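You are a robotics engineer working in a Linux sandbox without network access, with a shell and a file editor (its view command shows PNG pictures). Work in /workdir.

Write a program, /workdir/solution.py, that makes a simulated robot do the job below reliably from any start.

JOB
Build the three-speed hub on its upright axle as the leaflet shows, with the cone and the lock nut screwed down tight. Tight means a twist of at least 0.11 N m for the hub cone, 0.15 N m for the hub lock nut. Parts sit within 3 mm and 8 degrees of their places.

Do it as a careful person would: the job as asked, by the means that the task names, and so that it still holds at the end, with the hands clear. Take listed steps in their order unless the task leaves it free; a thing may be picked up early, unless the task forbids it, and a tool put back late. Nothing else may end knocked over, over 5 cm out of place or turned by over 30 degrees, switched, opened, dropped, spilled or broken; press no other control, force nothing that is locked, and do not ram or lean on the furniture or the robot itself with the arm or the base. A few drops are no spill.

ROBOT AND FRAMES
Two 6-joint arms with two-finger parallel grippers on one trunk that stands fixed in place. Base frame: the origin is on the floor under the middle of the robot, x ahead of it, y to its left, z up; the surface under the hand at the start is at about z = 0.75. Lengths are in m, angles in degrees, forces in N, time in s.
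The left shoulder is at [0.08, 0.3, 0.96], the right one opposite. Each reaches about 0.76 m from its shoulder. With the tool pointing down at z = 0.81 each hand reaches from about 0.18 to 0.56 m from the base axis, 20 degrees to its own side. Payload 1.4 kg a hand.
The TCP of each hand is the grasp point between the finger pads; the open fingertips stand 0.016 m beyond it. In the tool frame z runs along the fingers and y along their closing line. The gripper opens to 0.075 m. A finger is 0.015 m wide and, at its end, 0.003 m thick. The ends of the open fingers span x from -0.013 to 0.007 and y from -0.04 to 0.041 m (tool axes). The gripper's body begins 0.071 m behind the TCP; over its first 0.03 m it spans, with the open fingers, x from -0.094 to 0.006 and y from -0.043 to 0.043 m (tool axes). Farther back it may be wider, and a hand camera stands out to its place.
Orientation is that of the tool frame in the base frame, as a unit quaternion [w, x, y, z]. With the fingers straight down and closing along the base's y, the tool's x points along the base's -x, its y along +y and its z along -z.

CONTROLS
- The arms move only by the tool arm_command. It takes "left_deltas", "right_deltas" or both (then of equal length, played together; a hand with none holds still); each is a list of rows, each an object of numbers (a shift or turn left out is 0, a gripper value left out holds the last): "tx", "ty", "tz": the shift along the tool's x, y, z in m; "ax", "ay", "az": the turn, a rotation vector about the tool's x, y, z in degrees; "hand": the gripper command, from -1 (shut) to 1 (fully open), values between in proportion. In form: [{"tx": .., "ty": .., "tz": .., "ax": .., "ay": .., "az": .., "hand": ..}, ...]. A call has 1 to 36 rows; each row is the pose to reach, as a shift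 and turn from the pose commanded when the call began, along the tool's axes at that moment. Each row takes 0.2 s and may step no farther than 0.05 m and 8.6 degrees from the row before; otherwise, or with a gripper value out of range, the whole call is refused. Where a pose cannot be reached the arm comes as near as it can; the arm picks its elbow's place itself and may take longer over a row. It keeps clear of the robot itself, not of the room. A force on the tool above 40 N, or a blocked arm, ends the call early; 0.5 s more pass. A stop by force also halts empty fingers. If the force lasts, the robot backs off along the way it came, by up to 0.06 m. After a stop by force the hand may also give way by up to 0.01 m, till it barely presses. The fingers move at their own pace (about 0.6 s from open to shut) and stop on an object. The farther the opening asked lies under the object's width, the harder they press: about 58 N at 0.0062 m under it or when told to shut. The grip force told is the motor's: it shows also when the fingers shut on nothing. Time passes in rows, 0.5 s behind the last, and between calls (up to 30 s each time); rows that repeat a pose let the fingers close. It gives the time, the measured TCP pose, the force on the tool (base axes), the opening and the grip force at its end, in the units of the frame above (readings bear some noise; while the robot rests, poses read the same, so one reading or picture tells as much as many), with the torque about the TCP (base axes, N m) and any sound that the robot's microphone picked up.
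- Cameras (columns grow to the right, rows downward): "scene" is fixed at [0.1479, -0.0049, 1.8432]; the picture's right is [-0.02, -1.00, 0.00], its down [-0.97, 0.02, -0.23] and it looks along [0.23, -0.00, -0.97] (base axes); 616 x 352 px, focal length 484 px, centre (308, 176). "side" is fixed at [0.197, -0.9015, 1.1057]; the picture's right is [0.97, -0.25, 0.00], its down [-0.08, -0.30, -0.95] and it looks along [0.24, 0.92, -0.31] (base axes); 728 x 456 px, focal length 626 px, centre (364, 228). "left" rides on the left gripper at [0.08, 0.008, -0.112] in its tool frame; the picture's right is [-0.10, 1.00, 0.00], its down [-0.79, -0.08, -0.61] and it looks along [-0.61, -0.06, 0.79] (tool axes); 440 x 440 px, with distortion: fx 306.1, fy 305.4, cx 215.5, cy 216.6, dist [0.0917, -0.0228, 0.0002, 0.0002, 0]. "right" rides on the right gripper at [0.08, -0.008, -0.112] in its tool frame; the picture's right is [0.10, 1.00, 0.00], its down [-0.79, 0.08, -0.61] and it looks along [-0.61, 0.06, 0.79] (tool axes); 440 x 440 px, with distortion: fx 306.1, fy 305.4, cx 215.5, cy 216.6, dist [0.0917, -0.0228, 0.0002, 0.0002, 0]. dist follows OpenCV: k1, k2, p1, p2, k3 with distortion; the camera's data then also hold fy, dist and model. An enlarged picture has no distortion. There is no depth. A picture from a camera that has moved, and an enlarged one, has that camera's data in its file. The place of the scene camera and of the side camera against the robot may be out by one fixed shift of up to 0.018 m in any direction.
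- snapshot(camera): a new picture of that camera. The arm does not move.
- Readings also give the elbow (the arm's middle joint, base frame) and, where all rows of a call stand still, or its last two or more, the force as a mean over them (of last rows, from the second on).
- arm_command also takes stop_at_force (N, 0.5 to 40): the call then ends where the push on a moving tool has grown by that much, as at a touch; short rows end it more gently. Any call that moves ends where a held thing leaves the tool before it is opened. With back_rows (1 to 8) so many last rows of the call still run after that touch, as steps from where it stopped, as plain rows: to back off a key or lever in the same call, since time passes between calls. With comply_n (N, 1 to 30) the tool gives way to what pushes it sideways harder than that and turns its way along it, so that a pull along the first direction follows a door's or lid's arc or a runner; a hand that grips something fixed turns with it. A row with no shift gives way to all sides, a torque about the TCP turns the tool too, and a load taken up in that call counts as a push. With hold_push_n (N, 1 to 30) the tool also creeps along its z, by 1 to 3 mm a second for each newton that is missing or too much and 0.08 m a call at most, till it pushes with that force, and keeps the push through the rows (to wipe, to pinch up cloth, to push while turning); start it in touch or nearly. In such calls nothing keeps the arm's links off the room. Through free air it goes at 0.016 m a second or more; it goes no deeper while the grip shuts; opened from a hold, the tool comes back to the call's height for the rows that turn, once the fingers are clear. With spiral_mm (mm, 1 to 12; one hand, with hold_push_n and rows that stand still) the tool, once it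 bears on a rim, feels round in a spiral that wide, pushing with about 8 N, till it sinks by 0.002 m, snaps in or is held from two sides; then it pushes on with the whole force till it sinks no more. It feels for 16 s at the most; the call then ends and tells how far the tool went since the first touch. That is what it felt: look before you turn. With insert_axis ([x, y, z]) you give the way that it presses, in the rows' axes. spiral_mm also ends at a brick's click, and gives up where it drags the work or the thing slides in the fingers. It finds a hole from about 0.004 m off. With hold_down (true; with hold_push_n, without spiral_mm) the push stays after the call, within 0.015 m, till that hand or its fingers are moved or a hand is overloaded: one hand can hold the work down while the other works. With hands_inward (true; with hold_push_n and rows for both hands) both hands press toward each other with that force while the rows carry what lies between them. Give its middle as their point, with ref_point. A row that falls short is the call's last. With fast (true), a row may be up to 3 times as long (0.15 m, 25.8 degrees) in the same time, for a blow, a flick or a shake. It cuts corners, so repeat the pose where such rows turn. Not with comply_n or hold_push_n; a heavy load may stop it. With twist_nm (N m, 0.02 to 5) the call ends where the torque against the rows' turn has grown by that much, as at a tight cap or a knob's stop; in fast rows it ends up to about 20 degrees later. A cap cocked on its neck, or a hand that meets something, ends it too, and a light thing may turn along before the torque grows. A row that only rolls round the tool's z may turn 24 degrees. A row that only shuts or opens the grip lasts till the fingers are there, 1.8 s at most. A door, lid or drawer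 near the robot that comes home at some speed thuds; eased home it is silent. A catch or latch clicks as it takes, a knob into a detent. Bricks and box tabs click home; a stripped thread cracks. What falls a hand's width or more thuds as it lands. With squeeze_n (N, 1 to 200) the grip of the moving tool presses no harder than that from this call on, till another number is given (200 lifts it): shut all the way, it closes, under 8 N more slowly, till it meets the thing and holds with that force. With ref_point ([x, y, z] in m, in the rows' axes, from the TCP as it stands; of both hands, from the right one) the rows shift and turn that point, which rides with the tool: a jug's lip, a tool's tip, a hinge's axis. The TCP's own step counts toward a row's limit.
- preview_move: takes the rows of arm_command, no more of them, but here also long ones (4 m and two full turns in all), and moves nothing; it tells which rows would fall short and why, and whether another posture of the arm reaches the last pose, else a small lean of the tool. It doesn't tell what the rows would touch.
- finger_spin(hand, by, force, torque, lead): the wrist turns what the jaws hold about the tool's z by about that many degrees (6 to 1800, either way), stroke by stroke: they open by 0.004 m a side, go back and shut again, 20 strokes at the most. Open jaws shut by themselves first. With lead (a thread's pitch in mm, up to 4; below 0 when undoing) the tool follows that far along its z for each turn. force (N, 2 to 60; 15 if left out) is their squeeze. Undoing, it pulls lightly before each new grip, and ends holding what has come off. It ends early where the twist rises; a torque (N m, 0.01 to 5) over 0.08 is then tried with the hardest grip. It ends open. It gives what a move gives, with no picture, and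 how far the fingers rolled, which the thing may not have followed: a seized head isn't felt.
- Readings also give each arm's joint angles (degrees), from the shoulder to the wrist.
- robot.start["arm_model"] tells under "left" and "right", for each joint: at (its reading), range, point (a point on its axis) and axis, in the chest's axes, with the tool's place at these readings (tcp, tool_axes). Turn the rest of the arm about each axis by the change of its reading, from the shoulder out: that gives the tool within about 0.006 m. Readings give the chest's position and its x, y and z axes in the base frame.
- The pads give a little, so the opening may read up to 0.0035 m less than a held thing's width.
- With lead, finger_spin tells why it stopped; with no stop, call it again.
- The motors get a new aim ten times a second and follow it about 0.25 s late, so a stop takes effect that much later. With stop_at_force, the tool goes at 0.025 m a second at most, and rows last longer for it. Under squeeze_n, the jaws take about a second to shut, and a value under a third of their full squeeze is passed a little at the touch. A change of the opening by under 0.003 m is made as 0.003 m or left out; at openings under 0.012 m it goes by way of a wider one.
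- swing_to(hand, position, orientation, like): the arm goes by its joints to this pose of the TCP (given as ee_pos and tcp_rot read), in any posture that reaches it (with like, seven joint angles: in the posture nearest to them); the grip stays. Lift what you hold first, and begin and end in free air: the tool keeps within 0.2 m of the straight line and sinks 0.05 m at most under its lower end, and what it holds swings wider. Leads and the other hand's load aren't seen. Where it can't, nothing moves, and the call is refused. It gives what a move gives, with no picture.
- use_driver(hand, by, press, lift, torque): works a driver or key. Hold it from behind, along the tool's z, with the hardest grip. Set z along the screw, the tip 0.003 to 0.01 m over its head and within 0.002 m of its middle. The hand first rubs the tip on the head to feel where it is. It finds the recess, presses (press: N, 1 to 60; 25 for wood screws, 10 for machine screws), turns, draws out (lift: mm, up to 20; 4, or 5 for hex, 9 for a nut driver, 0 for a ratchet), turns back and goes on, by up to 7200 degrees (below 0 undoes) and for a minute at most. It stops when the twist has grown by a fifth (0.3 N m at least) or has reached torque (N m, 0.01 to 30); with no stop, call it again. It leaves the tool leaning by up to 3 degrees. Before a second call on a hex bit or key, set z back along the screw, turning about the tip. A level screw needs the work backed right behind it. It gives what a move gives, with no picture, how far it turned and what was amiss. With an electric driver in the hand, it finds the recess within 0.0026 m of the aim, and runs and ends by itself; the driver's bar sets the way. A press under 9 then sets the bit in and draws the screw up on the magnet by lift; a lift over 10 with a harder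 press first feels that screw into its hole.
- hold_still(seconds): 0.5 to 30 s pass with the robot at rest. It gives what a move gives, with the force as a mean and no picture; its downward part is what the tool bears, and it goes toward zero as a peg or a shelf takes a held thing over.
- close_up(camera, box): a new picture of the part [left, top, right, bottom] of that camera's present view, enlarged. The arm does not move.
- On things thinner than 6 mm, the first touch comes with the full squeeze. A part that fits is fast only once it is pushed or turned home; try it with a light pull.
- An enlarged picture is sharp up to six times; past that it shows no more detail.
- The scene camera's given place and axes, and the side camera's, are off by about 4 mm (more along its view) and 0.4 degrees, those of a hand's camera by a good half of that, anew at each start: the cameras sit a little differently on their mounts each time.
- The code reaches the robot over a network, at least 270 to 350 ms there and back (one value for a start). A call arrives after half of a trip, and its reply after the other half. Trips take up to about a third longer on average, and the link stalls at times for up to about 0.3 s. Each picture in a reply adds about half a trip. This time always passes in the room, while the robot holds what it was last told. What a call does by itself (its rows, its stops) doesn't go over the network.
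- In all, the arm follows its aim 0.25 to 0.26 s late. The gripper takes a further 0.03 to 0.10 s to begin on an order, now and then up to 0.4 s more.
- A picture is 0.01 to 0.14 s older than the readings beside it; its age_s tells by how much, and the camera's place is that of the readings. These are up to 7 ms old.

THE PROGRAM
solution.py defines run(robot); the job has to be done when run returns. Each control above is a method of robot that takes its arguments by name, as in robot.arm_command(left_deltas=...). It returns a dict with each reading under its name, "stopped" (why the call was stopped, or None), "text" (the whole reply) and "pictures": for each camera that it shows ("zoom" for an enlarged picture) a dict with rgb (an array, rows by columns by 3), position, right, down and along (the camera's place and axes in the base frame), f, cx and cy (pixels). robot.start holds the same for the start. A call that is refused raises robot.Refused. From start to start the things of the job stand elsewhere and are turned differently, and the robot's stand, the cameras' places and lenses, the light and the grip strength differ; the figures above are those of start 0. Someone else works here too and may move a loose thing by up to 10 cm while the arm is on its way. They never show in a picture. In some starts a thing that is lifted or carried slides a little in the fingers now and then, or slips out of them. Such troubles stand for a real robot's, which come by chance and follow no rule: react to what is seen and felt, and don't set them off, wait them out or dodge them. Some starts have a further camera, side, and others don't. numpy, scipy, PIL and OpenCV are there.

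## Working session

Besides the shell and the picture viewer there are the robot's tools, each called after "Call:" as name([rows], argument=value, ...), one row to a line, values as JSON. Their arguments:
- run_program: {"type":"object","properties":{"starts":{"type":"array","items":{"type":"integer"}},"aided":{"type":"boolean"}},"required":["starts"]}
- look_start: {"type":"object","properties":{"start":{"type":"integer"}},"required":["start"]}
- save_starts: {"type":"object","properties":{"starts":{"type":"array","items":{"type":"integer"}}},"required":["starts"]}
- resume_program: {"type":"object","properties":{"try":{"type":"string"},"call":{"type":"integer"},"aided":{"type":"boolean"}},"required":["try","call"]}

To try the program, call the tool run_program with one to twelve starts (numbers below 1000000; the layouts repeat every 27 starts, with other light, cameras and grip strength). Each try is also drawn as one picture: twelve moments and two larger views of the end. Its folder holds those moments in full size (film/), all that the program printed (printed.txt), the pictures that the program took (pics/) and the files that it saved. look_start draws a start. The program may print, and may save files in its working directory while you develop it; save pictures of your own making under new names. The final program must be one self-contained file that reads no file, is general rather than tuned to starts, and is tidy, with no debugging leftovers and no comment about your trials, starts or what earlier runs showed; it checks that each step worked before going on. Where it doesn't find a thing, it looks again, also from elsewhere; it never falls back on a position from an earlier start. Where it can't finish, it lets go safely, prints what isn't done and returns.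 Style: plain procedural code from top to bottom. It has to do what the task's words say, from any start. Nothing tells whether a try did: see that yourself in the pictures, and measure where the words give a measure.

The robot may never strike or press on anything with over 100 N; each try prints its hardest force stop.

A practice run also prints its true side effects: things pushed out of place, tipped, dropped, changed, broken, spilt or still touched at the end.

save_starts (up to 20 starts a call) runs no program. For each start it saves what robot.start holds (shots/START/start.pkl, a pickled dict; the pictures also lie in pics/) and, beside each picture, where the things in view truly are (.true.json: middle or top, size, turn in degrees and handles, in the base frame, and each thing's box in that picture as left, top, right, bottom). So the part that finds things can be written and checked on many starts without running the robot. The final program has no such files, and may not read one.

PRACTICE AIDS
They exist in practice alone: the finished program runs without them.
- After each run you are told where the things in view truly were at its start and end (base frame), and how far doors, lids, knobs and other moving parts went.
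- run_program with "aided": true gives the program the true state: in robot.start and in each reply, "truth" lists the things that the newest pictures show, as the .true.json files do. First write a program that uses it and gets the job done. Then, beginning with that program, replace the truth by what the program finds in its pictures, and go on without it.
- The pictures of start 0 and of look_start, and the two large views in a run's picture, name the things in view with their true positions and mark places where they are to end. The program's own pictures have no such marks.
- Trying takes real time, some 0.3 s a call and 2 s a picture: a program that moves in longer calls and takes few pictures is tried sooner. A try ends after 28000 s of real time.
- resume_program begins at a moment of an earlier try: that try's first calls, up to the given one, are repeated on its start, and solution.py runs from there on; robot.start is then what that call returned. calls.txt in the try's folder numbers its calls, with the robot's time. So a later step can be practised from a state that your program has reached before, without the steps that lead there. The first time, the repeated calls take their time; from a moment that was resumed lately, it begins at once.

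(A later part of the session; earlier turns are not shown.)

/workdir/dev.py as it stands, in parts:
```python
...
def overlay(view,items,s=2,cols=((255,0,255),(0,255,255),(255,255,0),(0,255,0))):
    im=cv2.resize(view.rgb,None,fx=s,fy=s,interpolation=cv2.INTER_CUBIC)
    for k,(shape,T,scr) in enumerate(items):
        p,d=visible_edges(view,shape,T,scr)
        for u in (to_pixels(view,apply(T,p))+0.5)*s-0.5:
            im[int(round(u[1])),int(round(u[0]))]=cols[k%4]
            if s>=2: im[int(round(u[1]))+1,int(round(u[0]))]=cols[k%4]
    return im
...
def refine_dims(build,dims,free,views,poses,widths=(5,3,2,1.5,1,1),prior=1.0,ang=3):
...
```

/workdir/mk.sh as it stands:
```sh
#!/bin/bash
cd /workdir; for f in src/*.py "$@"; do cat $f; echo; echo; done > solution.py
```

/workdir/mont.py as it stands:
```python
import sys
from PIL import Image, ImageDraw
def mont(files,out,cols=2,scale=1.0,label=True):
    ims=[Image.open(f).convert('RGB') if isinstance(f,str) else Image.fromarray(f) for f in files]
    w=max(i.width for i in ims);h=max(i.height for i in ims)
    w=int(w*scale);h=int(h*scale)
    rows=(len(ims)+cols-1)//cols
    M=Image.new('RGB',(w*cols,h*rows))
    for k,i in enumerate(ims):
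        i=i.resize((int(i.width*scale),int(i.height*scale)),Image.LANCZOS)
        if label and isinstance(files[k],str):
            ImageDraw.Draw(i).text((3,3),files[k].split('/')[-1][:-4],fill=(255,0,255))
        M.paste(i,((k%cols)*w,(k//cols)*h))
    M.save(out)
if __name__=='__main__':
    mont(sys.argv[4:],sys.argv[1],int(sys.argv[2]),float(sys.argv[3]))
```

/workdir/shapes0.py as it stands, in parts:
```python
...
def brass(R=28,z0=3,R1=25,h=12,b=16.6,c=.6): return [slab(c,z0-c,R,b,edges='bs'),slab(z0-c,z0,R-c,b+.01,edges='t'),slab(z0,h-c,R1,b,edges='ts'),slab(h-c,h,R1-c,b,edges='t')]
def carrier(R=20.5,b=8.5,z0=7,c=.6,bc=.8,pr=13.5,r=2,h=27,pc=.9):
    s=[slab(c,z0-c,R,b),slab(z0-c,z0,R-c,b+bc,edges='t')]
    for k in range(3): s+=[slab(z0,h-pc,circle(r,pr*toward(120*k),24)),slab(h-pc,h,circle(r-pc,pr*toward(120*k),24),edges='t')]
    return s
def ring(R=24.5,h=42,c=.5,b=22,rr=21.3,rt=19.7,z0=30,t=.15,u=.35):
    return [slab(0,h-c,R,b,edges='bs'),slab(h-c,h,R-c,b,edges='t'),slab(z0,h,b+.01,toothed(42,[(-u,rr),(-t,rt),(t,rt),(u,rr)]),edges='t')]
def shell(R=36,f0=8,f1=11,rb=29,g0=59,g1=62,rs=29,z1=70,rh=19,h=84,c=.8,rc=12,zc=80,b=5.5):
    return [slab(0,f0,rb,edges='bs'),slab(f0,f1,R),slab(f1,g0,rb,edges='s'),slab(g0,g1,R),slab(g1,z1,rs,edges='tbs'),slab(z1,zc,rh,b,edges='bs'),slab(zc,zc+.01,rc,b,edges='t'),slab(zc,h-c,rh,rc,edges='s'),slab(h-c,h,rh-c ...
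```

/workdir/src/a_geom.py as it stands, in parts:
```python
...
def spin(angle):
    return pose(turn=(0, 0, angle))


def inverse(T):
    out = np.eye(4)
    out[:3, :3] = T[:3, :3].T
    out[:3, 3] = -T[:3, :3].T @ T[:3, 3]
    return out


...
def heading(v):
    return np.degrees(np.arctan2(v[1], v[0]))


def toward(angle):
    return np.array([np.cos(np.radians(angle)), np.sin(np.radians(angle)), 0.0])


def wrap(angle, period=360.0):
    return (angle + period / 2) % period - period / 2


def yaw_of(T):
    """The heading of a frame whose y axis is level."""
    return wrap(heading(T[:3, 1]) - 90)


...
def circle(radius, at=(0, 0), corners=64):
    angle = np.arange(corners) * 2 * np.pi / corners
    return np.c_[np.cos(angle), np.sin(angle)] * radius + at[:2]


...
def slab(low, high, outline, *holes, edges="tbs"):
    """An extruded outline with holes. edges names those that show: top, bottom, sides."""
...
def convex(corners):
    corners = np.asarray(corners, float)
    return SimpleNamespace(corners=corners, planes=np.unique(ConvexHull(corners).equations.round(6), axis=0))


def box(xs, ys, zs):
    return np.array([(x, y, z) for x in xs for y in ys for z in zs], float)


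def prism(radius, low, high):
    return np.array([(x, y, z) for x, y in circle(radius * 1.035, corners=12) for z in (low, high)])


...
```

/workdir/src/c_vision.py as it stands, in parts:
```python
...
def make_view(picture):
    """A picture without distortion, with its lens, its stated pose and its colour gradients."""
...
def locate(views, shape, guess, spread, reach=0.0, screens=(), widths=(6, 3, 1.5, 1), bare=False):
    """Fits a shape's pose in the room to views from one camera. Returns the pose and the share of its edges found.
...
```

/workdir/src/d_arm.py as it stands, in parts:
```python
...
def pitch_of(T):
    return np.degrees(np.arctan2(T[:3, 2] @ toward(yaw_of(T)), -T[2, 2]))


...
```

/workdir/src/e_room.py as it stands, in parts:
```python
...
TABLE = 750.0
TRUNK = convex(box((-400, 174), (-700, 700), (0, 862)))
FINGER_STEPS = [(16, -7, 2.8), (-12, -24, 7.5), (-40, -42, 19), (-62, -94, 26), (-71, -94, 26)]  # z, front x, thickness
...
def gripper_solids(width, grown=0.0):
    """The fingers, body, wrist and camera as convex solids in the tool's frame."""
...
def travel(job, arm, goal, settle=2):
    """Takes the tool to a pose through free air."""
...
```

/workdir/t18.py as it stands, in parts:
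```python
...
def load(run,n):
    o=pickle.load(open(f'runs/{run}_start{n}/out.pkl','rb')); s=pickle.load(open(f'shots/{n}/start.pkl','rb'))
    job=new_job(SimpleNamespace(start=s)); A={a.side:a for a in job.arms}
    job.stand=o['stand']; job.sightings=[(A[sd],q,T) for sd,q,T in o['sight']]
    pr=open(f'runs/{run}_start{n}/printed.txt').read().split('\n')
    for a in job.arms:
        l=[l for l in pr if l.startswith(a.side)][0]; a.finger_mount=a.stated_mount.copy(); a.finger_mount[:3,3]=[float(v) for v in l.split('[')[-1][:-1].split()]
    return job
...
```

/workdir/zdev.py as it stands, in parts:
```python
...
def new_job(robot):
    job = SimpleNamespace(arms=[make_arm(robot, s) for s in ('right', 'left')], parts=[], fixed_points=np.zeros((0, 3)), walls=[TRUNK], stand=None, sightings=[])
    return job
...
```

Call:
run_program(starts=[0])

```text
start 0: the program ran to its end; ended at 139 s after 86 calls; force stops 0; side effects: none; picture: runs/011_start0/film.png
truly, at the start (base frame, m): large hub ball cage middle [0.436, -0.236, 0.753], turned 66.0 degrees; sprocket driver middle [0.301, 0.285, 0.762], turned -131.0 degrees; brass ball ring middle [0.556, 0.297, 0.756], turned 57.0 degrees; red clutch spring middle [0.268, 0.03, 0.754], turned 122.0 degrees; sliding clutch middle [0.412, 0.287, 0.754], turned 44.0 degrees; planet carrier middle [0.233, -0.069, 0.764], turned 62.0 degrees; toothed gear ring middle [0.235, -0.295, 0.771], turned -39.0 degrees; pawl plate middle [0.338, -0.043, 0.759], turned -170.0 degrees; hub shell middle [0.467, -0.361, 0.792], turned -130.0 degrees; small hub ball cage middle [0.38, -0.239, 0.753], turned 103.0 degrees; green axle spacer middle [0.386, -0.397, 0.754], turned 79.0 degrees; planet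 gear middle [0.323, 0.028, 0.756], turned 55.0 degrees; planet gear middle [0.461, -0.018, 0.756], turned 50.0 degrees; planet gear middle [0.501, 0.117, 0.756], turned 83.0 degrees; blue pawl middle [0.289, -0.393, 0.755], turned 96.0 degrees; blue pawl middle [0.289, -0.09, 0.755], turned 168.0 degrees
truly, at the end (base frame, m): large hub ball cage middle [0.436, -0.236, 0.753], turned 66.0 degrees; sprocket driver middle [0.301, 0.285, 0.762], turned -131.0 degrees; brass ball ring middle [0.556, 0.297, 0.756], turned 57.0 degrees; red clutch spring middle [0.268, 0.03, 0.754], turned 122.0 degrees; sliding clutch middle [0.412, 0.287, 0.754], turned 44.0 degrees; planet carrier middle [0.233, -0.069, 0.764], turned 62.0 degrees; toothed gear ring middle [0.235, -0.295, 0.771], turned -39.0 degrees; pawl plate middle [0.338, -0.043, 0.759], turned -170.0 degrees; hub shell middle [0.467, -0.361, 0.792], turned -130.0 degrees; small hub ball cage middle [0.38, -0.239, 0.753], turned 103.0 degrees; green axle spacer middle [0.386, -0.397, 0.754], turned 79.0 degrees; planet gear middle [0.323, 0.028, 0.756], turned 55.0 degrees; planet gear middle [0.461, -0.018, 0.756], turned 50.0 degrees; planet gear middle [0.501, 0.117, 0.756], turned 83.0 degrees; blue pawl middle [0.289, -0.393, 0.755], turned 96.0 degrees; blue pawl middle [0.289, -0.09, 0.755], turned 168.0 degrees
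t 80.9 n 14 rms [0.6  0.31 0.32 0.07 0.09 0.08] stand [393.47 -51.02] 0.11
right [-0.8  -0.09 -0.02  0.26 -2.25  2.04  0.91  0.82  0.52 -0.52  0.88 -0.37 -0.76  0.87  0.31  2.63  0.07 -0.16  0.01] [  78.33   -6.68 -111.82]
left [ 0.17 -0.03  0.01 -0.39  1.44 -1.9   0.99  0.83 -0.52  0.52  0.69  0.03 -0.94  2.31 -0.31  2.25  0.09  0.18  0.05] [  81.31    7.72 -114.96]
   [call 86 arm_command] stopped=None ["right hand out of reach, approached as far as the arm can: row 9 (row 9: the arm would meet the robot's body; short by 0.002 m and 5.0 degrees)"]
Traceback (most recent call last):
  File "solution.py", line 855, in run
    travel(job,arm,G); n+=1
    ~~~~~~^^^^^^^^^^^
  File "solution.py", line 689, in travel
    raise Trouble(f"the {arm.side} arm was stopped on its way: {arm.reply['stopped']}")
<run_path>.Trouble: the right arm was stopped on its way: None
calls 86 wall 98 in calls 85 cpu 14 12
```

```bash
cd /workdir && tail -3 runs/011_start0/calls.txt | cut -c1-400; cat > t23.py <<'E'
from dev import *
exec(open('zdev.py').read())
o=pickle.load(open('runs/011_start0/out.pkl','rb'))
for n,P,v in o['views']: print(n,v['tool'][:3,3],round(yaw_of(v['tool'])),round(pitch_of(v['tool'])),v['eye'][:3,3])
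E
python t23.py; ls runs/011_start0/film
```

```text
84 136.0 s arm_command
85 136.3 s close_up
86 139.3 s arm_command
green axle spacer [ 362.38 -368.37  838.8 ] -51 18 [ 288.02 -288.18  920.79]
green axle spacer [ 383.3  -380.57  846.13] -86 11 [ 369.62 -283.32  941.2 ]
green axle spacer [ 379.41 -411.02  845.63] 53 10 [ 326.76 -491.4   942.84]
blue pawl [ 333.7  -406.48  855.79] -22 -4 [ 266.65 -387.29  973.34]
blue pawl [ 264.91 -362.8   836.69] -57 18 [ 199.82 -275.68  919.49]
blue pawl [ 287.59 -376.73  847.08] -92 10 [ 282.86 -279.32  942.85]
hub shell [ 416.29 -316.99  910.04] -44 18 [ 332.35 -246.47  991.68]
hub shell [ 382.14 -409.98  879.8 ] 26 32 [ 272.29 -471.44  933.07]
hub shell [ 455.9  -322.67  925.6 ] -78 10 [ 428.81 -229.63 1021.99]
hub shell [ 452.49 -396.13  923.72] 61 10 [ 411.9  -483.43 1020.74]
toothed gear ring [ 277.99 -291.43  892.12] 2 -5 [ 210.97 -300.91 1010.87]
toothed gear ring [ 225.11 -269.63  881.73] -68 10 [ 182.14 -183.28  978.58]
00_0s.png
01_11s.png
02_25s.png
03_38s.png
04_48s.png
05_61s.png
06_67s.png
07_81s.png
08_95s.png
09_110s.png
10_127s.png
11_139s.png
```

View /workdir/runs/011_start0/film.png

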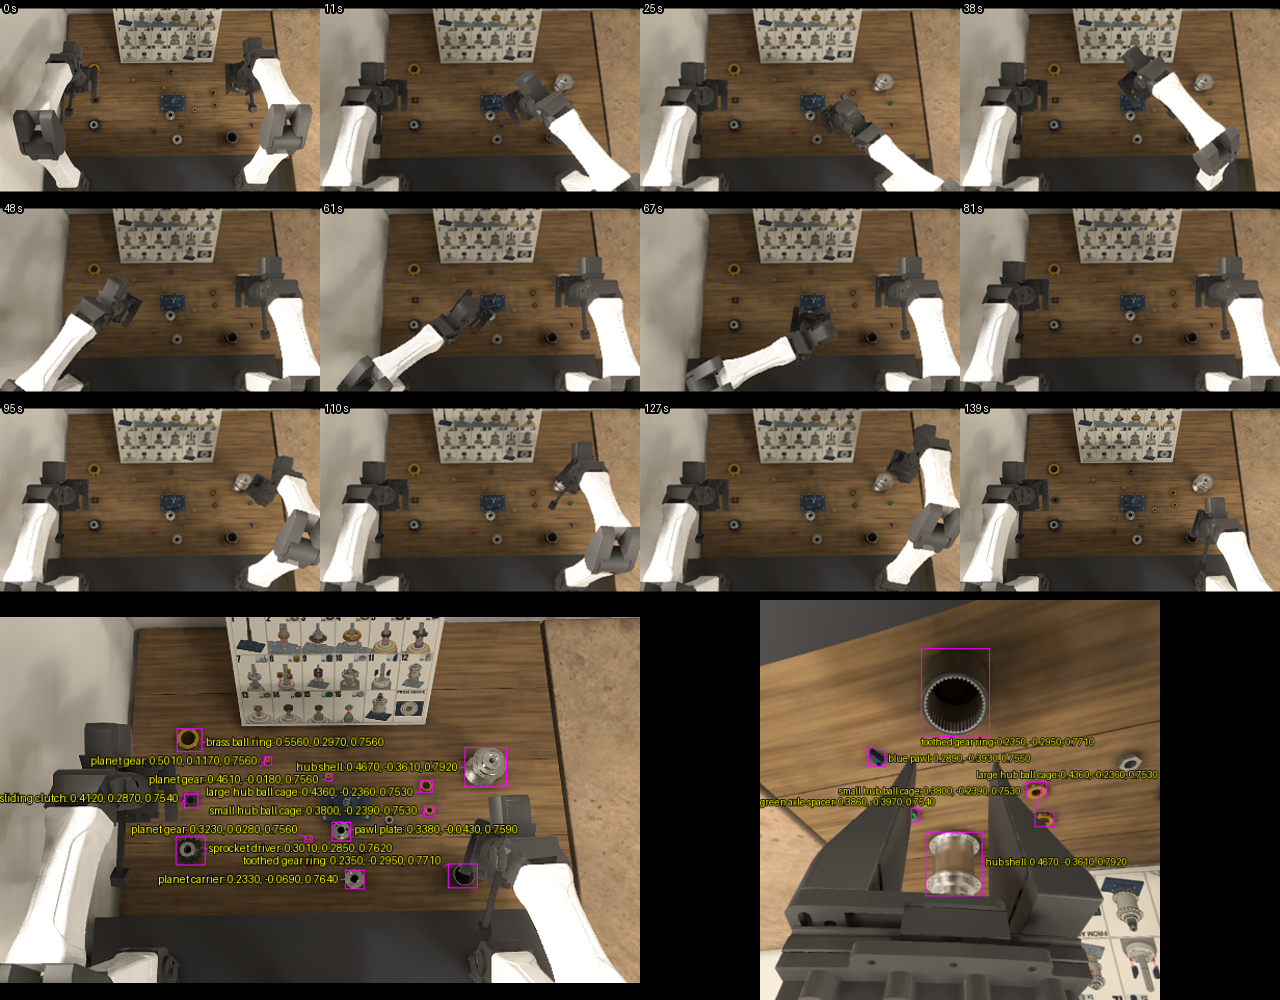

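```bash
cd /workdir && python - <<'E'
p='src/e_room.py'; s=open(p).read()
s=s.replace("TRUNK = convex(box((-400, 174), (-700, 700), (0, 862)))","TRUNK = [convex(box((-400, 174), (-700, 700), (0, 862)))] + [convex(prism(62, 860, 1020) + (70, y, 0)) for y in (300, -300)]")
open(p,'w').write(s)
p='zdev.py'; s=open(p).read(); s=s.replace("walls=[TRUNK]","walls=list(TRUNK)"); open(p,'w').write(s)
p='x2.py'; s=open(p).read(); s=s.replace("                    travel(job,arm,G); n+=1\n","                    try: travel(job,arm,G); n+=1\n                    except Trouble as e: print(e,arm.aim[:3,3],(arm.aim@arm.mount)[:3,3]); continue\n"); open(p,'w').write(s)
E
./mk.sh zdev.py x2.py
```

```text
(no output)
```

Call:
run_program(starts=[0])

```text
start 0: the program ran to its end; ended at 366 s after 180 calls; force stops 0; side effects: none; picture: runs/012_start0/film.png
truly, at the start (base frame, m): large hub ball cage middle [0.436, -0.236, 0.753], turned 66.0 degrees; sprocket driver middle [0.301, 0.285, 0.762], turned -131.0 degrees; brass ball ring middle [0.556, 0.297, 0.756], turned 57.0 degrees; red clutch spring middle [0.268, 0.03, 0.754], turned 122.0 degrees; sliding clutch middle [0.412, 0.287, 0.754], turned 44.0 degrees; planet carrier middle [0.233, -0.069, 0.764], turned 62.0 degrees; toothed gear ring middle [0.235, -0.295, 0.771], turned -39.0 degrees; pawl plate middle [0.338, -0.043, 0.759], turned -170.0 degrees; hub shell middle [0.467, -0.361, 0.792], turned -130.0 degrees; small hub ball cage middle [0.38, -0.239, 0.753], turned 103.0 degrees; green axle spacer middle [0.386, -0.397, 0.754], turned 79.0 degrees; planet gear middle [0.323, 0.028, 0.756], turned 55.0 degrees; planet gear middle [0.461, -0.018, 0.756], turned 50.0 degrees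; planet gear middle [0.501, 0.117, 0.756], turned 83.0 degrees; blue pawl middle [0.289, -0.393, 0.755], turned 96.0 degrees; blue pawl middle [0.289, -0.09, 0.755], turned 168.0 degrees
truly, at the end (base frame, m): large hub ball cage middle [0.436, -0.236, 0.753], turned 66.0 degrees; sprocket driver middle [0.301, 0.285, 0.762], turned -131.0 degrees; brass ball ring middle [0.556, 0.297, 0.756], turned 57.0 degrees; red clutch spring middle [0.268, 0.03, 0.754], turned 122.0 degrees; sliding clutch middle [0.412, 0.287, 0.754], turned 44.0 degrees; planet carrier middle [0.233, -0.069, 0.764], turned 62.0 degrees; toothed gear ring middle [0.235, -0.295, 0.771], turned -39.0 degrees; pawl plate middle [0.338, -0.043, 0.759], turned -170.0 degrees; hub shell middle [0.467, -0.361, 0.792], turned -130.0 degrees; small hub ball cage middle [0.38, -0.239, 0.753], turned 103.0 degrees; green axle spacer middle [0.386, -0.397, 0.754], turned 79.0 degrees; planet gear middle [0.323, 0.028, 0.756], turned 55.0 degrees; planet gear middle [0.461, -0.018, 0.756], turned 50.0 degrees; planet gear middle [0.501, 0.117, 0.756], turned 83.0 degrees; blue pawl middle [0.289, -0.393, 0.755], turned 96.0 degrees; blue pawl middle [0.289, -0.09, 0.755], turned 168.0 degrees
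t 79.2 n 14 rms [0.58 0.3  0.36 0.07 0.09 0.07] stand [393.42 -51.38] 0.06
right [-0.87 -0.12  0.06  0.24 -2.27  2.    0.92  0.83  0.58 -0.23  0.75 -0.33 -0.83  0.99  0.2   2.64  0.07 -0.13  0.01] [  78.36   -6.66 -111.86]
left [ 0.16 -0.03  0.06 -0.44  1.4  -1.93  1.01  0.8  -0.58  0.23  0.85  0.07 -1.    2.21 -0.27  2.37  0.15  0.17  0.05] [  81.29    7.7  -115.02]
calls 180 wall 223 in calls 203 cpu 21 58
```

```bash
cd /workdir && cat > t23.py <<'E'
from dev import *
o=pickle.load(open('runs/012_start0/out.pkl','rb'))
g=lambda x:(255*(x/255.)**0.7).astype(np.uint8)
ims=[g(v['rgb']) for n,P,v in o['views'] if n in('pawl plate','toothed gear ring','planet carrier','hub shell')]
mont(ims,'tmp/a.png',4,0.9)
E
python t23.py
```

```text
(no output)
```

View /workdir/tmp/a.png

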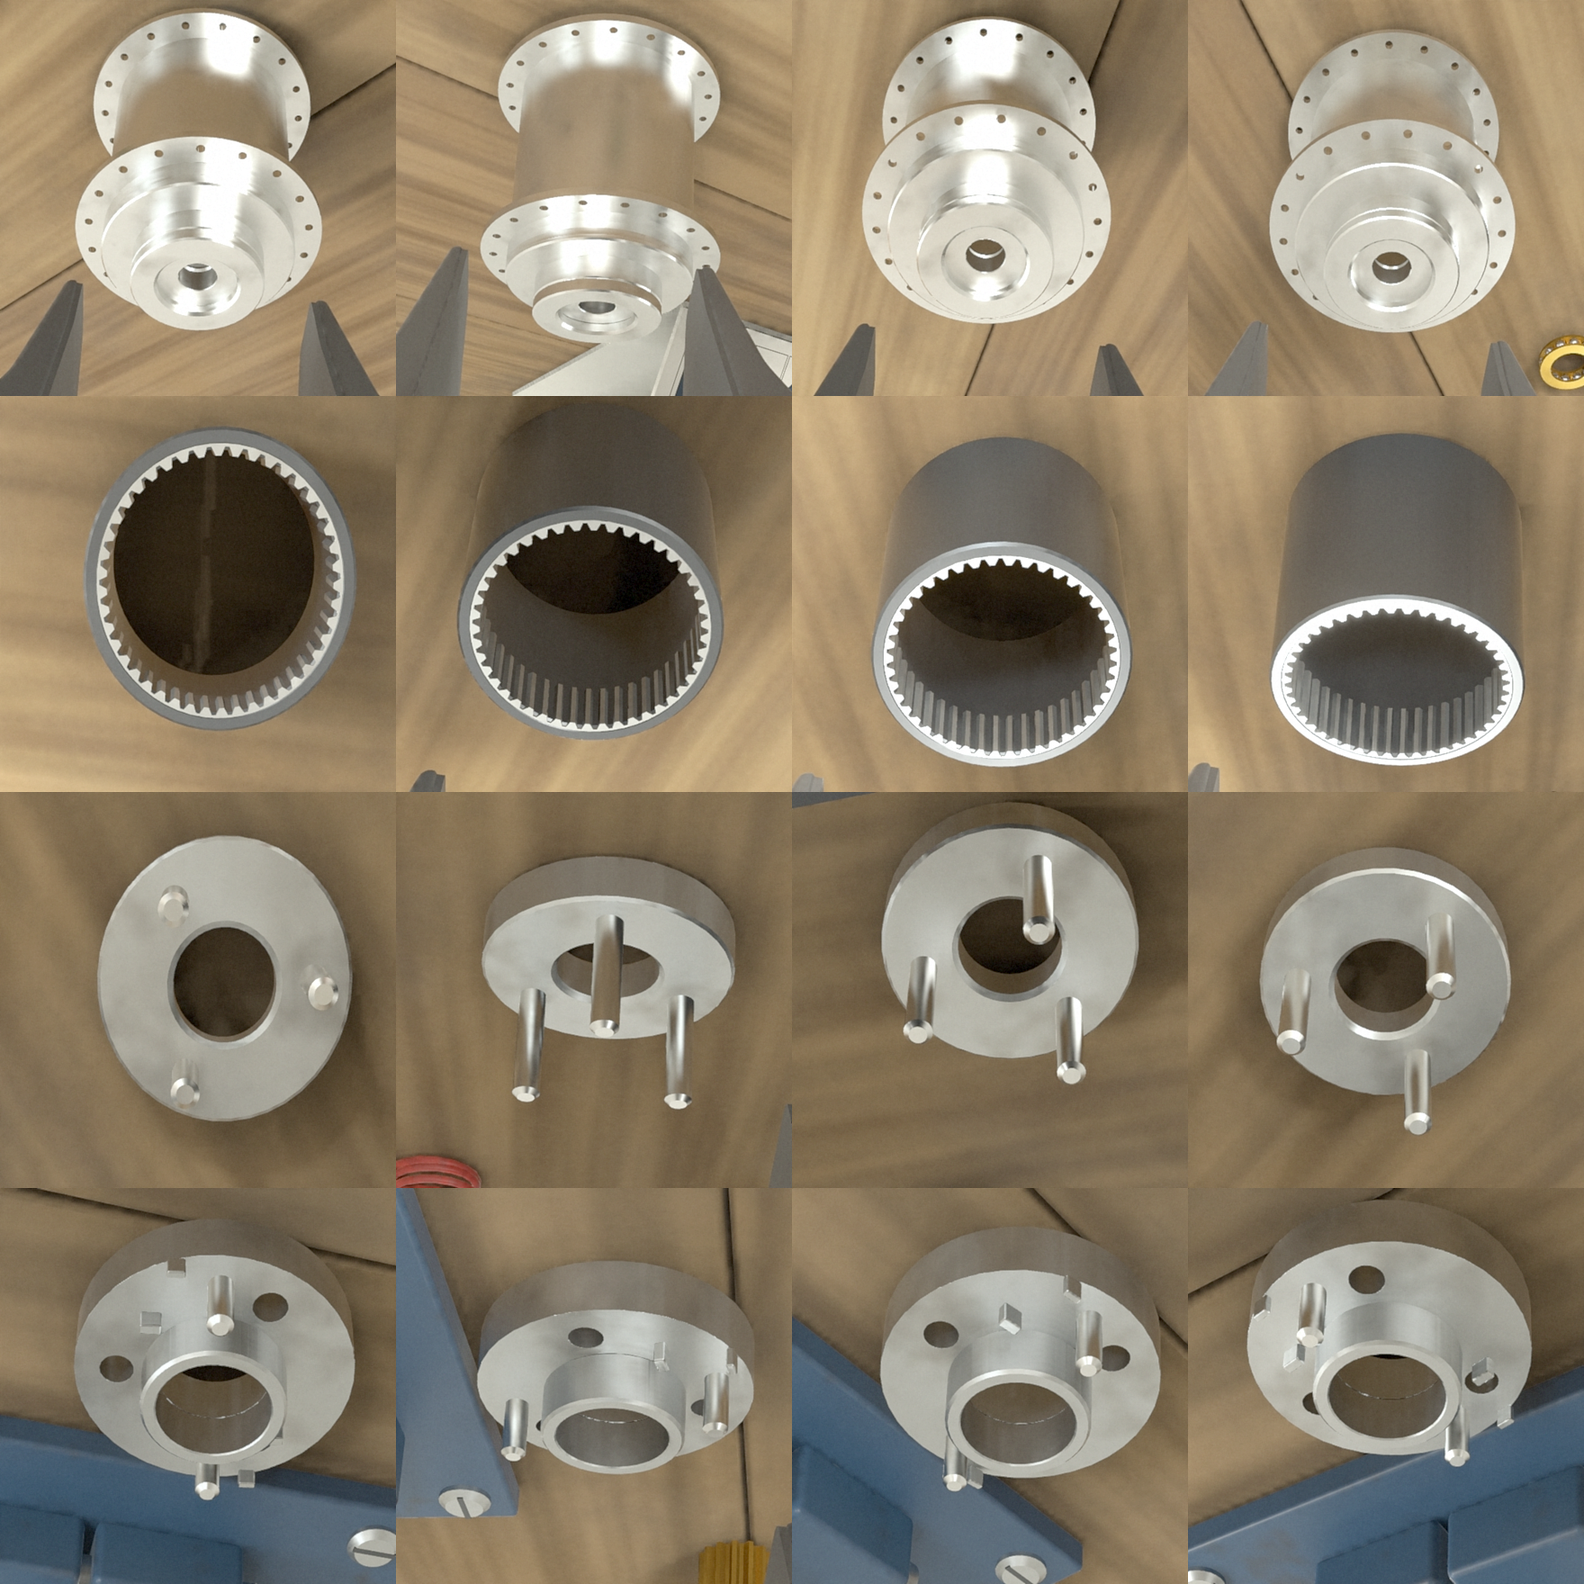

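```bash
cd /workdir && cat >> shapes0.py <<'E'
def plate(R=20.5,b=8.5,z0=9,rc=10.5,h=17,c=.5,pr=15.5,r=1.6,ph=17,pc=.7,hr=2.4,hp=13.5,ha=-33):
    s=[slab(0,z0,R,b,*[circle(hr,hp*toward(ha+120*k),24) for k in range(3)]),slab(z0,h-c,rc,b,edges='ts'),slab(h-c,h,rc-c,b+c,edges='t')]
    for k in range(2): s+=[slab(z0,ph-pc,circle(r,pr*toward(180*k),24)),slab(ph-pc,ph,circle(r-pc,pr*toward(180*k),24),edges='t')]
    return s
E
cat > t24.py <<'E'
from dev import *
import inspect
exec(open('shapes0.py').read())
o=pickle.load(open('runs/012_start0/out.pkl','rb'))
def dflt(f): return {k:p.default for k,p in inspect.signature(f).parameters.items()}
def fat(d):
    S=d['stated']; v=make_view(dict(rgb=d['rgb'],f=d['f'],cx=d['centre'][0]+.5,cy=d['centre'][1]+.5,right=S[:3,0],down=S[:3,1],along=S[:3,2],position=S[:3,3]/1000))
    v.eye=d['eye']; v.tool=d['tool']; v.hand=(gripper_solids(d['width'],0.8),inverse(d['mount'])); v.side=d['side']; v.arm=SimpleNamespace(width=d['width'],mount=d['mount'],side=d['side']); return v
jobs={'cageL':('large hub ball cage',cage,0,'R t'),'cageS':('small hub ball cage',cageS,0,'R t'),'spacer':('green axle spacer',spacer,0,'R c'),'pawl':('blue pawl',pawl,360,'h'),'nut':('hub lock nut',nut,60,'R'),'cone':('hub cone',cone,18,'h c'),'planet':('planet gear',planet,360/14,'h'),'spring':('red clutch spring',spring,0,'R'),'clutch':('sliding clutch',clutch,90,'L'),'driver':('sprocket driver',driver,360/14,'R c'),'brass':('brass ball ring',brass,0,'R c'),'carrier':('planet carrier',carrier,120,'h c'),'shell':('hub shell',shell,0,'R c'),'ring':('toothed gear ring',ring,360/42,'h c'),'plate':('pawl plate',plate,360,'R c')}
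def fitted(tag):
    name,f,period,fix=jobs[tag]; V=[(P,fat(v)) for n,P,v in o['views'] if n==name]; shape=f(); W=[]
    for P,v in V:
        yaws=np.arange(0,period,min(period/4,8)) if period else [0]
        c=[locate([v],shape,P@spin(y),(5,5,1.5,.3,.3,4),reach=9,widths=(4,)) for y in yaws]
        c=[locate([v],shape,T,(3,3,1.5,.3,.3,4),widths=(5,3,1.5)) for T,_ in sorted(c,key=lambda c:-c[1])[:3]]
        W.append(max(c,key=lambda c:c[1])[0])
    return V,W
if __name__=='__main__':
  ims=[]
  for tag in sys.argv[1:]:
    name,f,period,fix=jobs[tag]; V,W=fitted(tag); dims=dflt(f)
    print(tag); dims,P=refine_dims(f,dims,[k for k in dims if k not in fix.split()],[v for _,v in V],[inverse(v.eye)@T for (_,v),T in zip(V,W)],widths=(5,3,2,1.5,1),ang=.1)
    print('   ',*[np.r_[(v.eye@T)[:3,3]-P0[:3,3],wrap(heading((v.eye@T)[:,0])-heading(P0[:,0]),period or 1)].round(1) for (P0,v),T in zip(V,P)])
    ims+=[overlay(v,[(f(**dims),T,())],s=1) for (_,v),T in zip(V,P)][:4 if len(sys.argv)<6 else 2]
    pickle.dump((dims,P),open(f'tmp/fit_{tag}.pkl','wb'))
  mont(ims,'tmp/a.png',4,0.9)
E
time python t24.py shell ring carrier plate
```

```text
shell
f0=8.33(0.31) f1=8.33(0.31) rb=27.69(0.03) g0=65.72(0.31) g1=65.72(0.31) rs=27.51(0.02) z1=74.39(0.31) rh=19.11(0.02) h=84.96(0.31) rc=11.48(0.02) zc=80.72(0.31) b=5.31(0.03) found [0.78 0.34 0.78 0.78]
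    [-2.8  3.8 -0.3  0.3] [-1.8  2.3 -2.5 -0.1] [-2.   4.5 -0.4 -0.4] [-1.4  0.9 -0.7  0.4]
ring
R=24.06(0.03) b=21.66(0.02) rr=21.73(0.03) rt=19.72(0.03) z0=30.00(1.00) t=0.31(0.01) u=1.19(0.02) found [0.61 0.63 0.63 0.54]
    [-4.2  3.9  4.2  0.5] [-3.4  6.1  3.2 -0.3] [-1.3  2.1  2.3  0.8] [-1.8  3.1  1.7  0.8]
carrier
R=20.45(0.03) b=8.23(0.02) z0=8.01(0.02) bc=0.96(0.01) pr=14.19(0.03) r=2.17(0.01) pc=0.73(0.02) found [0.68 0.53 0.69 0.71]
    [ -3.6   2.4   1.  -29.9] [ -1.3   3.2   1.1 -33.9] [ -3.4   3.9   0.7 -30.1] [ -0.5   3.7   0.7 -30.2]
plate
b=8.13(0.01) z0=7.91(0.02) rc=10.62(0.01) h=16.04(0.02) pr=15.47(0.01) r=1.80(0.01) ph=16.14(0.02) pc=-0.04(0.01) hr=2.43(0.01) hp=14.26(0.02) ha=-30.11(0.08) found [0.72 0.74 0.72 0.64]
    [-2.   2.3 -0.5  0.2] [-1.7  3.2 -0.1  0.4] [-2.5  3.3 -0.2  0.3] [ -3.4   4.   -0.2 180. ]
real	0m21.468s
user	0m27.762s
sys	0m0.220s
```

View /workdir/tmp/a.png

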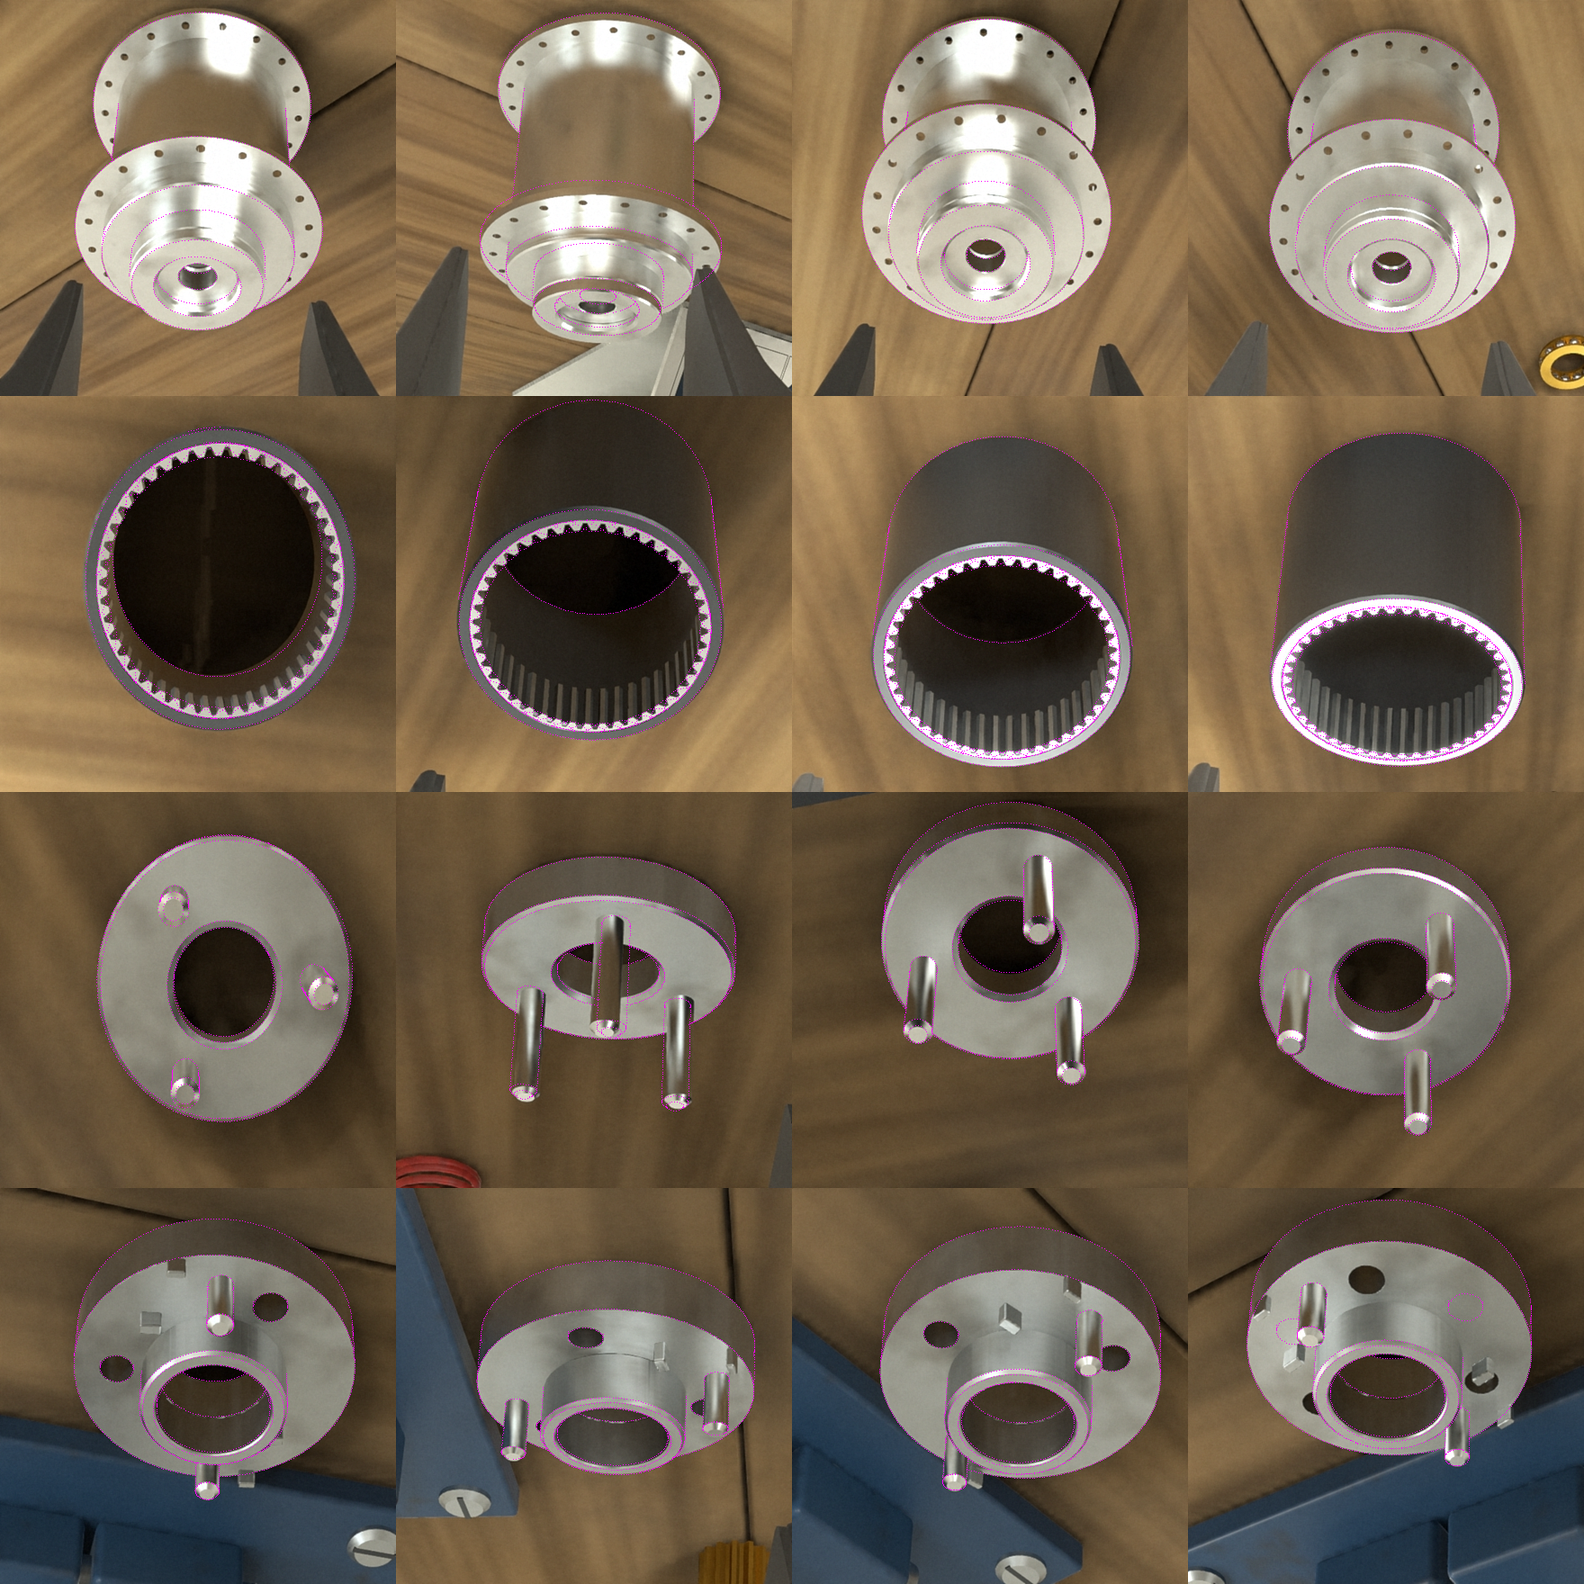

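```bash
cd /workdir && python - <<'E'
p='shapes0.py'; s=open(p).read()
s=s.replace("def carrier(R=20.5,b=8.5,z0=7,c=.6,bc=.8,pr=13.5,r=2,h=27,pc=.9)","def carrier(R=20.5,b=8.25,z0=8,c=.6,bc=1,pr=14.2,r=2.1,h=27,pc=.8)")
s=s.replace("def plate(R=20.5,b=8.5,z0=9,rc=10.5,h=17,c=.5,pr=15.5,r=1.6,ph=17,pc=.7,hr=2.4,hp=13.5,ha=-33)","def plate(R=20.5,b=8.15,z0=8,rc=10.6,h=16,c=.4,pr=15.5,r=1.8,ph=17,pc=.7,hr=2.43,hp=14.25,ha=-30)")
s=s.replace("def shell(R=36,f0=8,f1=11,rb=29,g0=59,g1=62,rs=29,z1=70,rh=19,h=84,c=.8,rc=12,zc=80,b=5.5)","def shell(R=36,f0=5.5,f1=7.8,rb=27.6,g0=63,g1=65.2,rs=27.5,z1=73.8,rh=19.1,h=84,c=.8,rc=11.5,zc=80.2,b=5.4)")
s=s.replace("def ring(R=24.5,h=42,c=.5,b=22,rr=21.3,rt=19.7,z0=30,t=.15,u=.35)","def ring(R=24.4,h=42,c=.5,b=22,rr=21.2,rt=20,z0=30,t=.15,u=.35)")
open(p,'w').write(s)
p='t24.py'; s=open(p).read()
s=s.replace("widths=(5,3,2,1.5,1),ang=.1","widths=(2,1.5,1,1,1) if tag in 'shell ring carrier plate' else (4,3,2,1.5,1,1),ang=.1").replace("'shell':('hub shell',shell,0,'R c')","'shell':('hub shell',shell,0,'R c h')").replace("360/42,'h c'","360/42,'h c z0'")
open(p,'w').write(s)
E
python t24.py shell ring carrier plate; python t24.py cageL cageS spacer pawl nut cone planet spring clutch driver brass
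```

```text
shell
f0=4.27(0.08) f1=6.56(0.07) rb=27.77(0.03) g0=62.27(0.06) g1=64.58(0.03) rs=27.97(0.02) z1=72.68(0.04) rh=19.04(0.02) rc=11.46(0.02) zc=79.78(0.05) b=5.36(0.03) found [0.66 0.65 0.67 0.67]
    [-2.3  3.4  0.6  0.4] [-2.   2.1  0.7 -0.5] [-1.9  4.   0.5 -0. ] [-1.2  1.3  0.2  0. ]
ring
R=24.13(0.03) b=21.73(0.03) rr=21.76(0.03) rt=19.77(0.05) t=-0.02(0.03) u=0.95(0.01) found [0.62 0.61 0.61 0.54]
    [-4.1  4.1  3.4  0.9] [-3.4  5.9  2.8  3.5] [-1.2  2.4  1.8 -0.1] [-1.8  3.4  1.5  0.8]
carrier
R=20.38(0.03) b=8.21(0.01) z0=7.98(0.02) bc=0.95(0.01) pr=14.16(0.02) r=2.20(0.01) pc=0.82(0.01) found [0.69 0.67 0.7  0.73]
    [ -3.6   2.3   1.8 -29.9] [ -1.3   2.5   1.5 -29.9] [ -3.7   4.    1.3 -29.9] [ -0.2   3.4   1.4 -30.1]
plate
b=8.19(0.01) z0=7.91(0.02) rc=10.59(0.01) h=16.02(0.02) pr=15.46(0.01) r=1.82(0.01) ph=16.95(0.03) pc=0.74(0.02) hr=2.42(0.01) hp=14.25(0.01) ha=-29.94(0.07) found [0.73 0.75 0.74 0.7 ]
    [-2.   2.3 -0.5  0. ] [-1.7  3.2 -0.1  0.2] [-2.5  3.3 -0.2  0.2] [-3.4  4.  -0.2  0.2]
cageL
b=8.56(0.01) h=6.95(0.02) found [0.76 0.69 0.63]
    [-3.8  3.  -2.4  0.4] [-1.1  2.5 -1.9  0.4] [-0.8  4.4 -1.3 -0.1]
cageS
b=5.54(0.01) h=6.96(0.02) found [0.78 0.67 0.62]
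    [-4.2  2.2 -2.8  0.3] [-1.5  2.  -2.   0.4] [-0.2  4.4 -1.2 -0.2]
spacer
b=5.30(0.01) h=8.03(0.02) bc=0.74(0.01) found [0.83 0.79 0.82]
    [-4.   1.5  0.8 -0.2] [-3.5  2.7  0.7 -0.1] [-2.1  2.   0.3 -0.5]
pawl
R=4.10(0.01) b=2.02(0.01) L=14.70(0.04) w=1.45(0.01) found [0.76 0.87 0.92 0.84 0.84 0.9 ]
    [ 1.   2.5 -4.2 97.4] [ 3.9  1.  -2.6 97.4] [ 1.9  1.  -3.5 97.2] [ 1.7  9.6 -3.8 97.8] [ 0.3 12.6 -2.3 97.8] [-0.   8.7 -4.1 97.9]
nut
b=5.20(0.01) h=7.95(0.02) found [0.89 0.89 0.83]
    [ -4.   -1.4   0.9 -20. ] [ -2.3  -2.8   1.1 -20. ] [ -3.9  -0.3   1.  -20.1]
cone
R=12.59(0.02) r=12.43(0.03) b=4.94(0.02) bc=1.13(0.02) found [0.49 0.47 0.48]
    [-7.2  5.7 -2.8  4.2] [-6.2  5.9 -4.4  8.6] [-5.6  5.3 -2.8  8.9]
planet
R=7.07(0.01) r=5.82(0.01) b=2.37(0.01) t=0.14(0.00) u=0.36(0.00) found [0.67 0.7  0.73 0.69 0.68 0.7  0.69 0.68 0.7 ]
    [-0.1  2.5 -0.9  8.4] [-2.7  3.6 -0.6  8.9] [ 0.2  2.7 -0.6  8.3] [-2.5  4.8  0.7  8.5] [-1.1  4.7  1.1  9. ] [-3.3  2.4  1.2  8.7] [-2.   5.7  0.4  9.6] [-2.9  3.6  0.4  9.6] [-0.4  6.3  1.   9.8]
spring
b=9.26(0.01) z0=0.62(0.70) z1=8.34(0.70) found [0.66 0.75 0.75]
    [-1.5 -3.2 -8.5  0.4] [-4.  -0.5 -9.1 -0.2] [ 2.9  4.4 -8.1  0. ]
clutch
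R=12.01(0.01) b=8.34(0.01) h=7.72(0.02) w=3.50(0.01) found [0.72 0.76 0.74]
    [-3.6  3.8  0.2  0. ] [-1.   5.4 -0.2  0.2] [-1.1  5.1  0.2  0.2]
driver
r=24.18(0.02) t=0.07(0.00) u=0.37(0.00) z0=2.37(0.04) rs=17.95(0.02) z1=5.82(0.05) rh=15.63(0.01) h=23.89(0.05) b=7.96(0.01) bc=1.09(0.01) found [0.65 0.67 0.68]
    [ -4.2   5.4   8.8 -12.3] [ -5.3   8.2   6.6 -12.5] [ -2.9   0.6   7.2 -12.4]
brass
z0=3.14(0.02) R1=24.30(0.01) h=11.56(0.02) b=16.01(0.01) found [0.72 0.73 0.72]
    [-5.5  4.2  2.5  0.4] [-5.7  5.6  3.2 -0.5] [-6.7  6.   2.7 -0.1]
```

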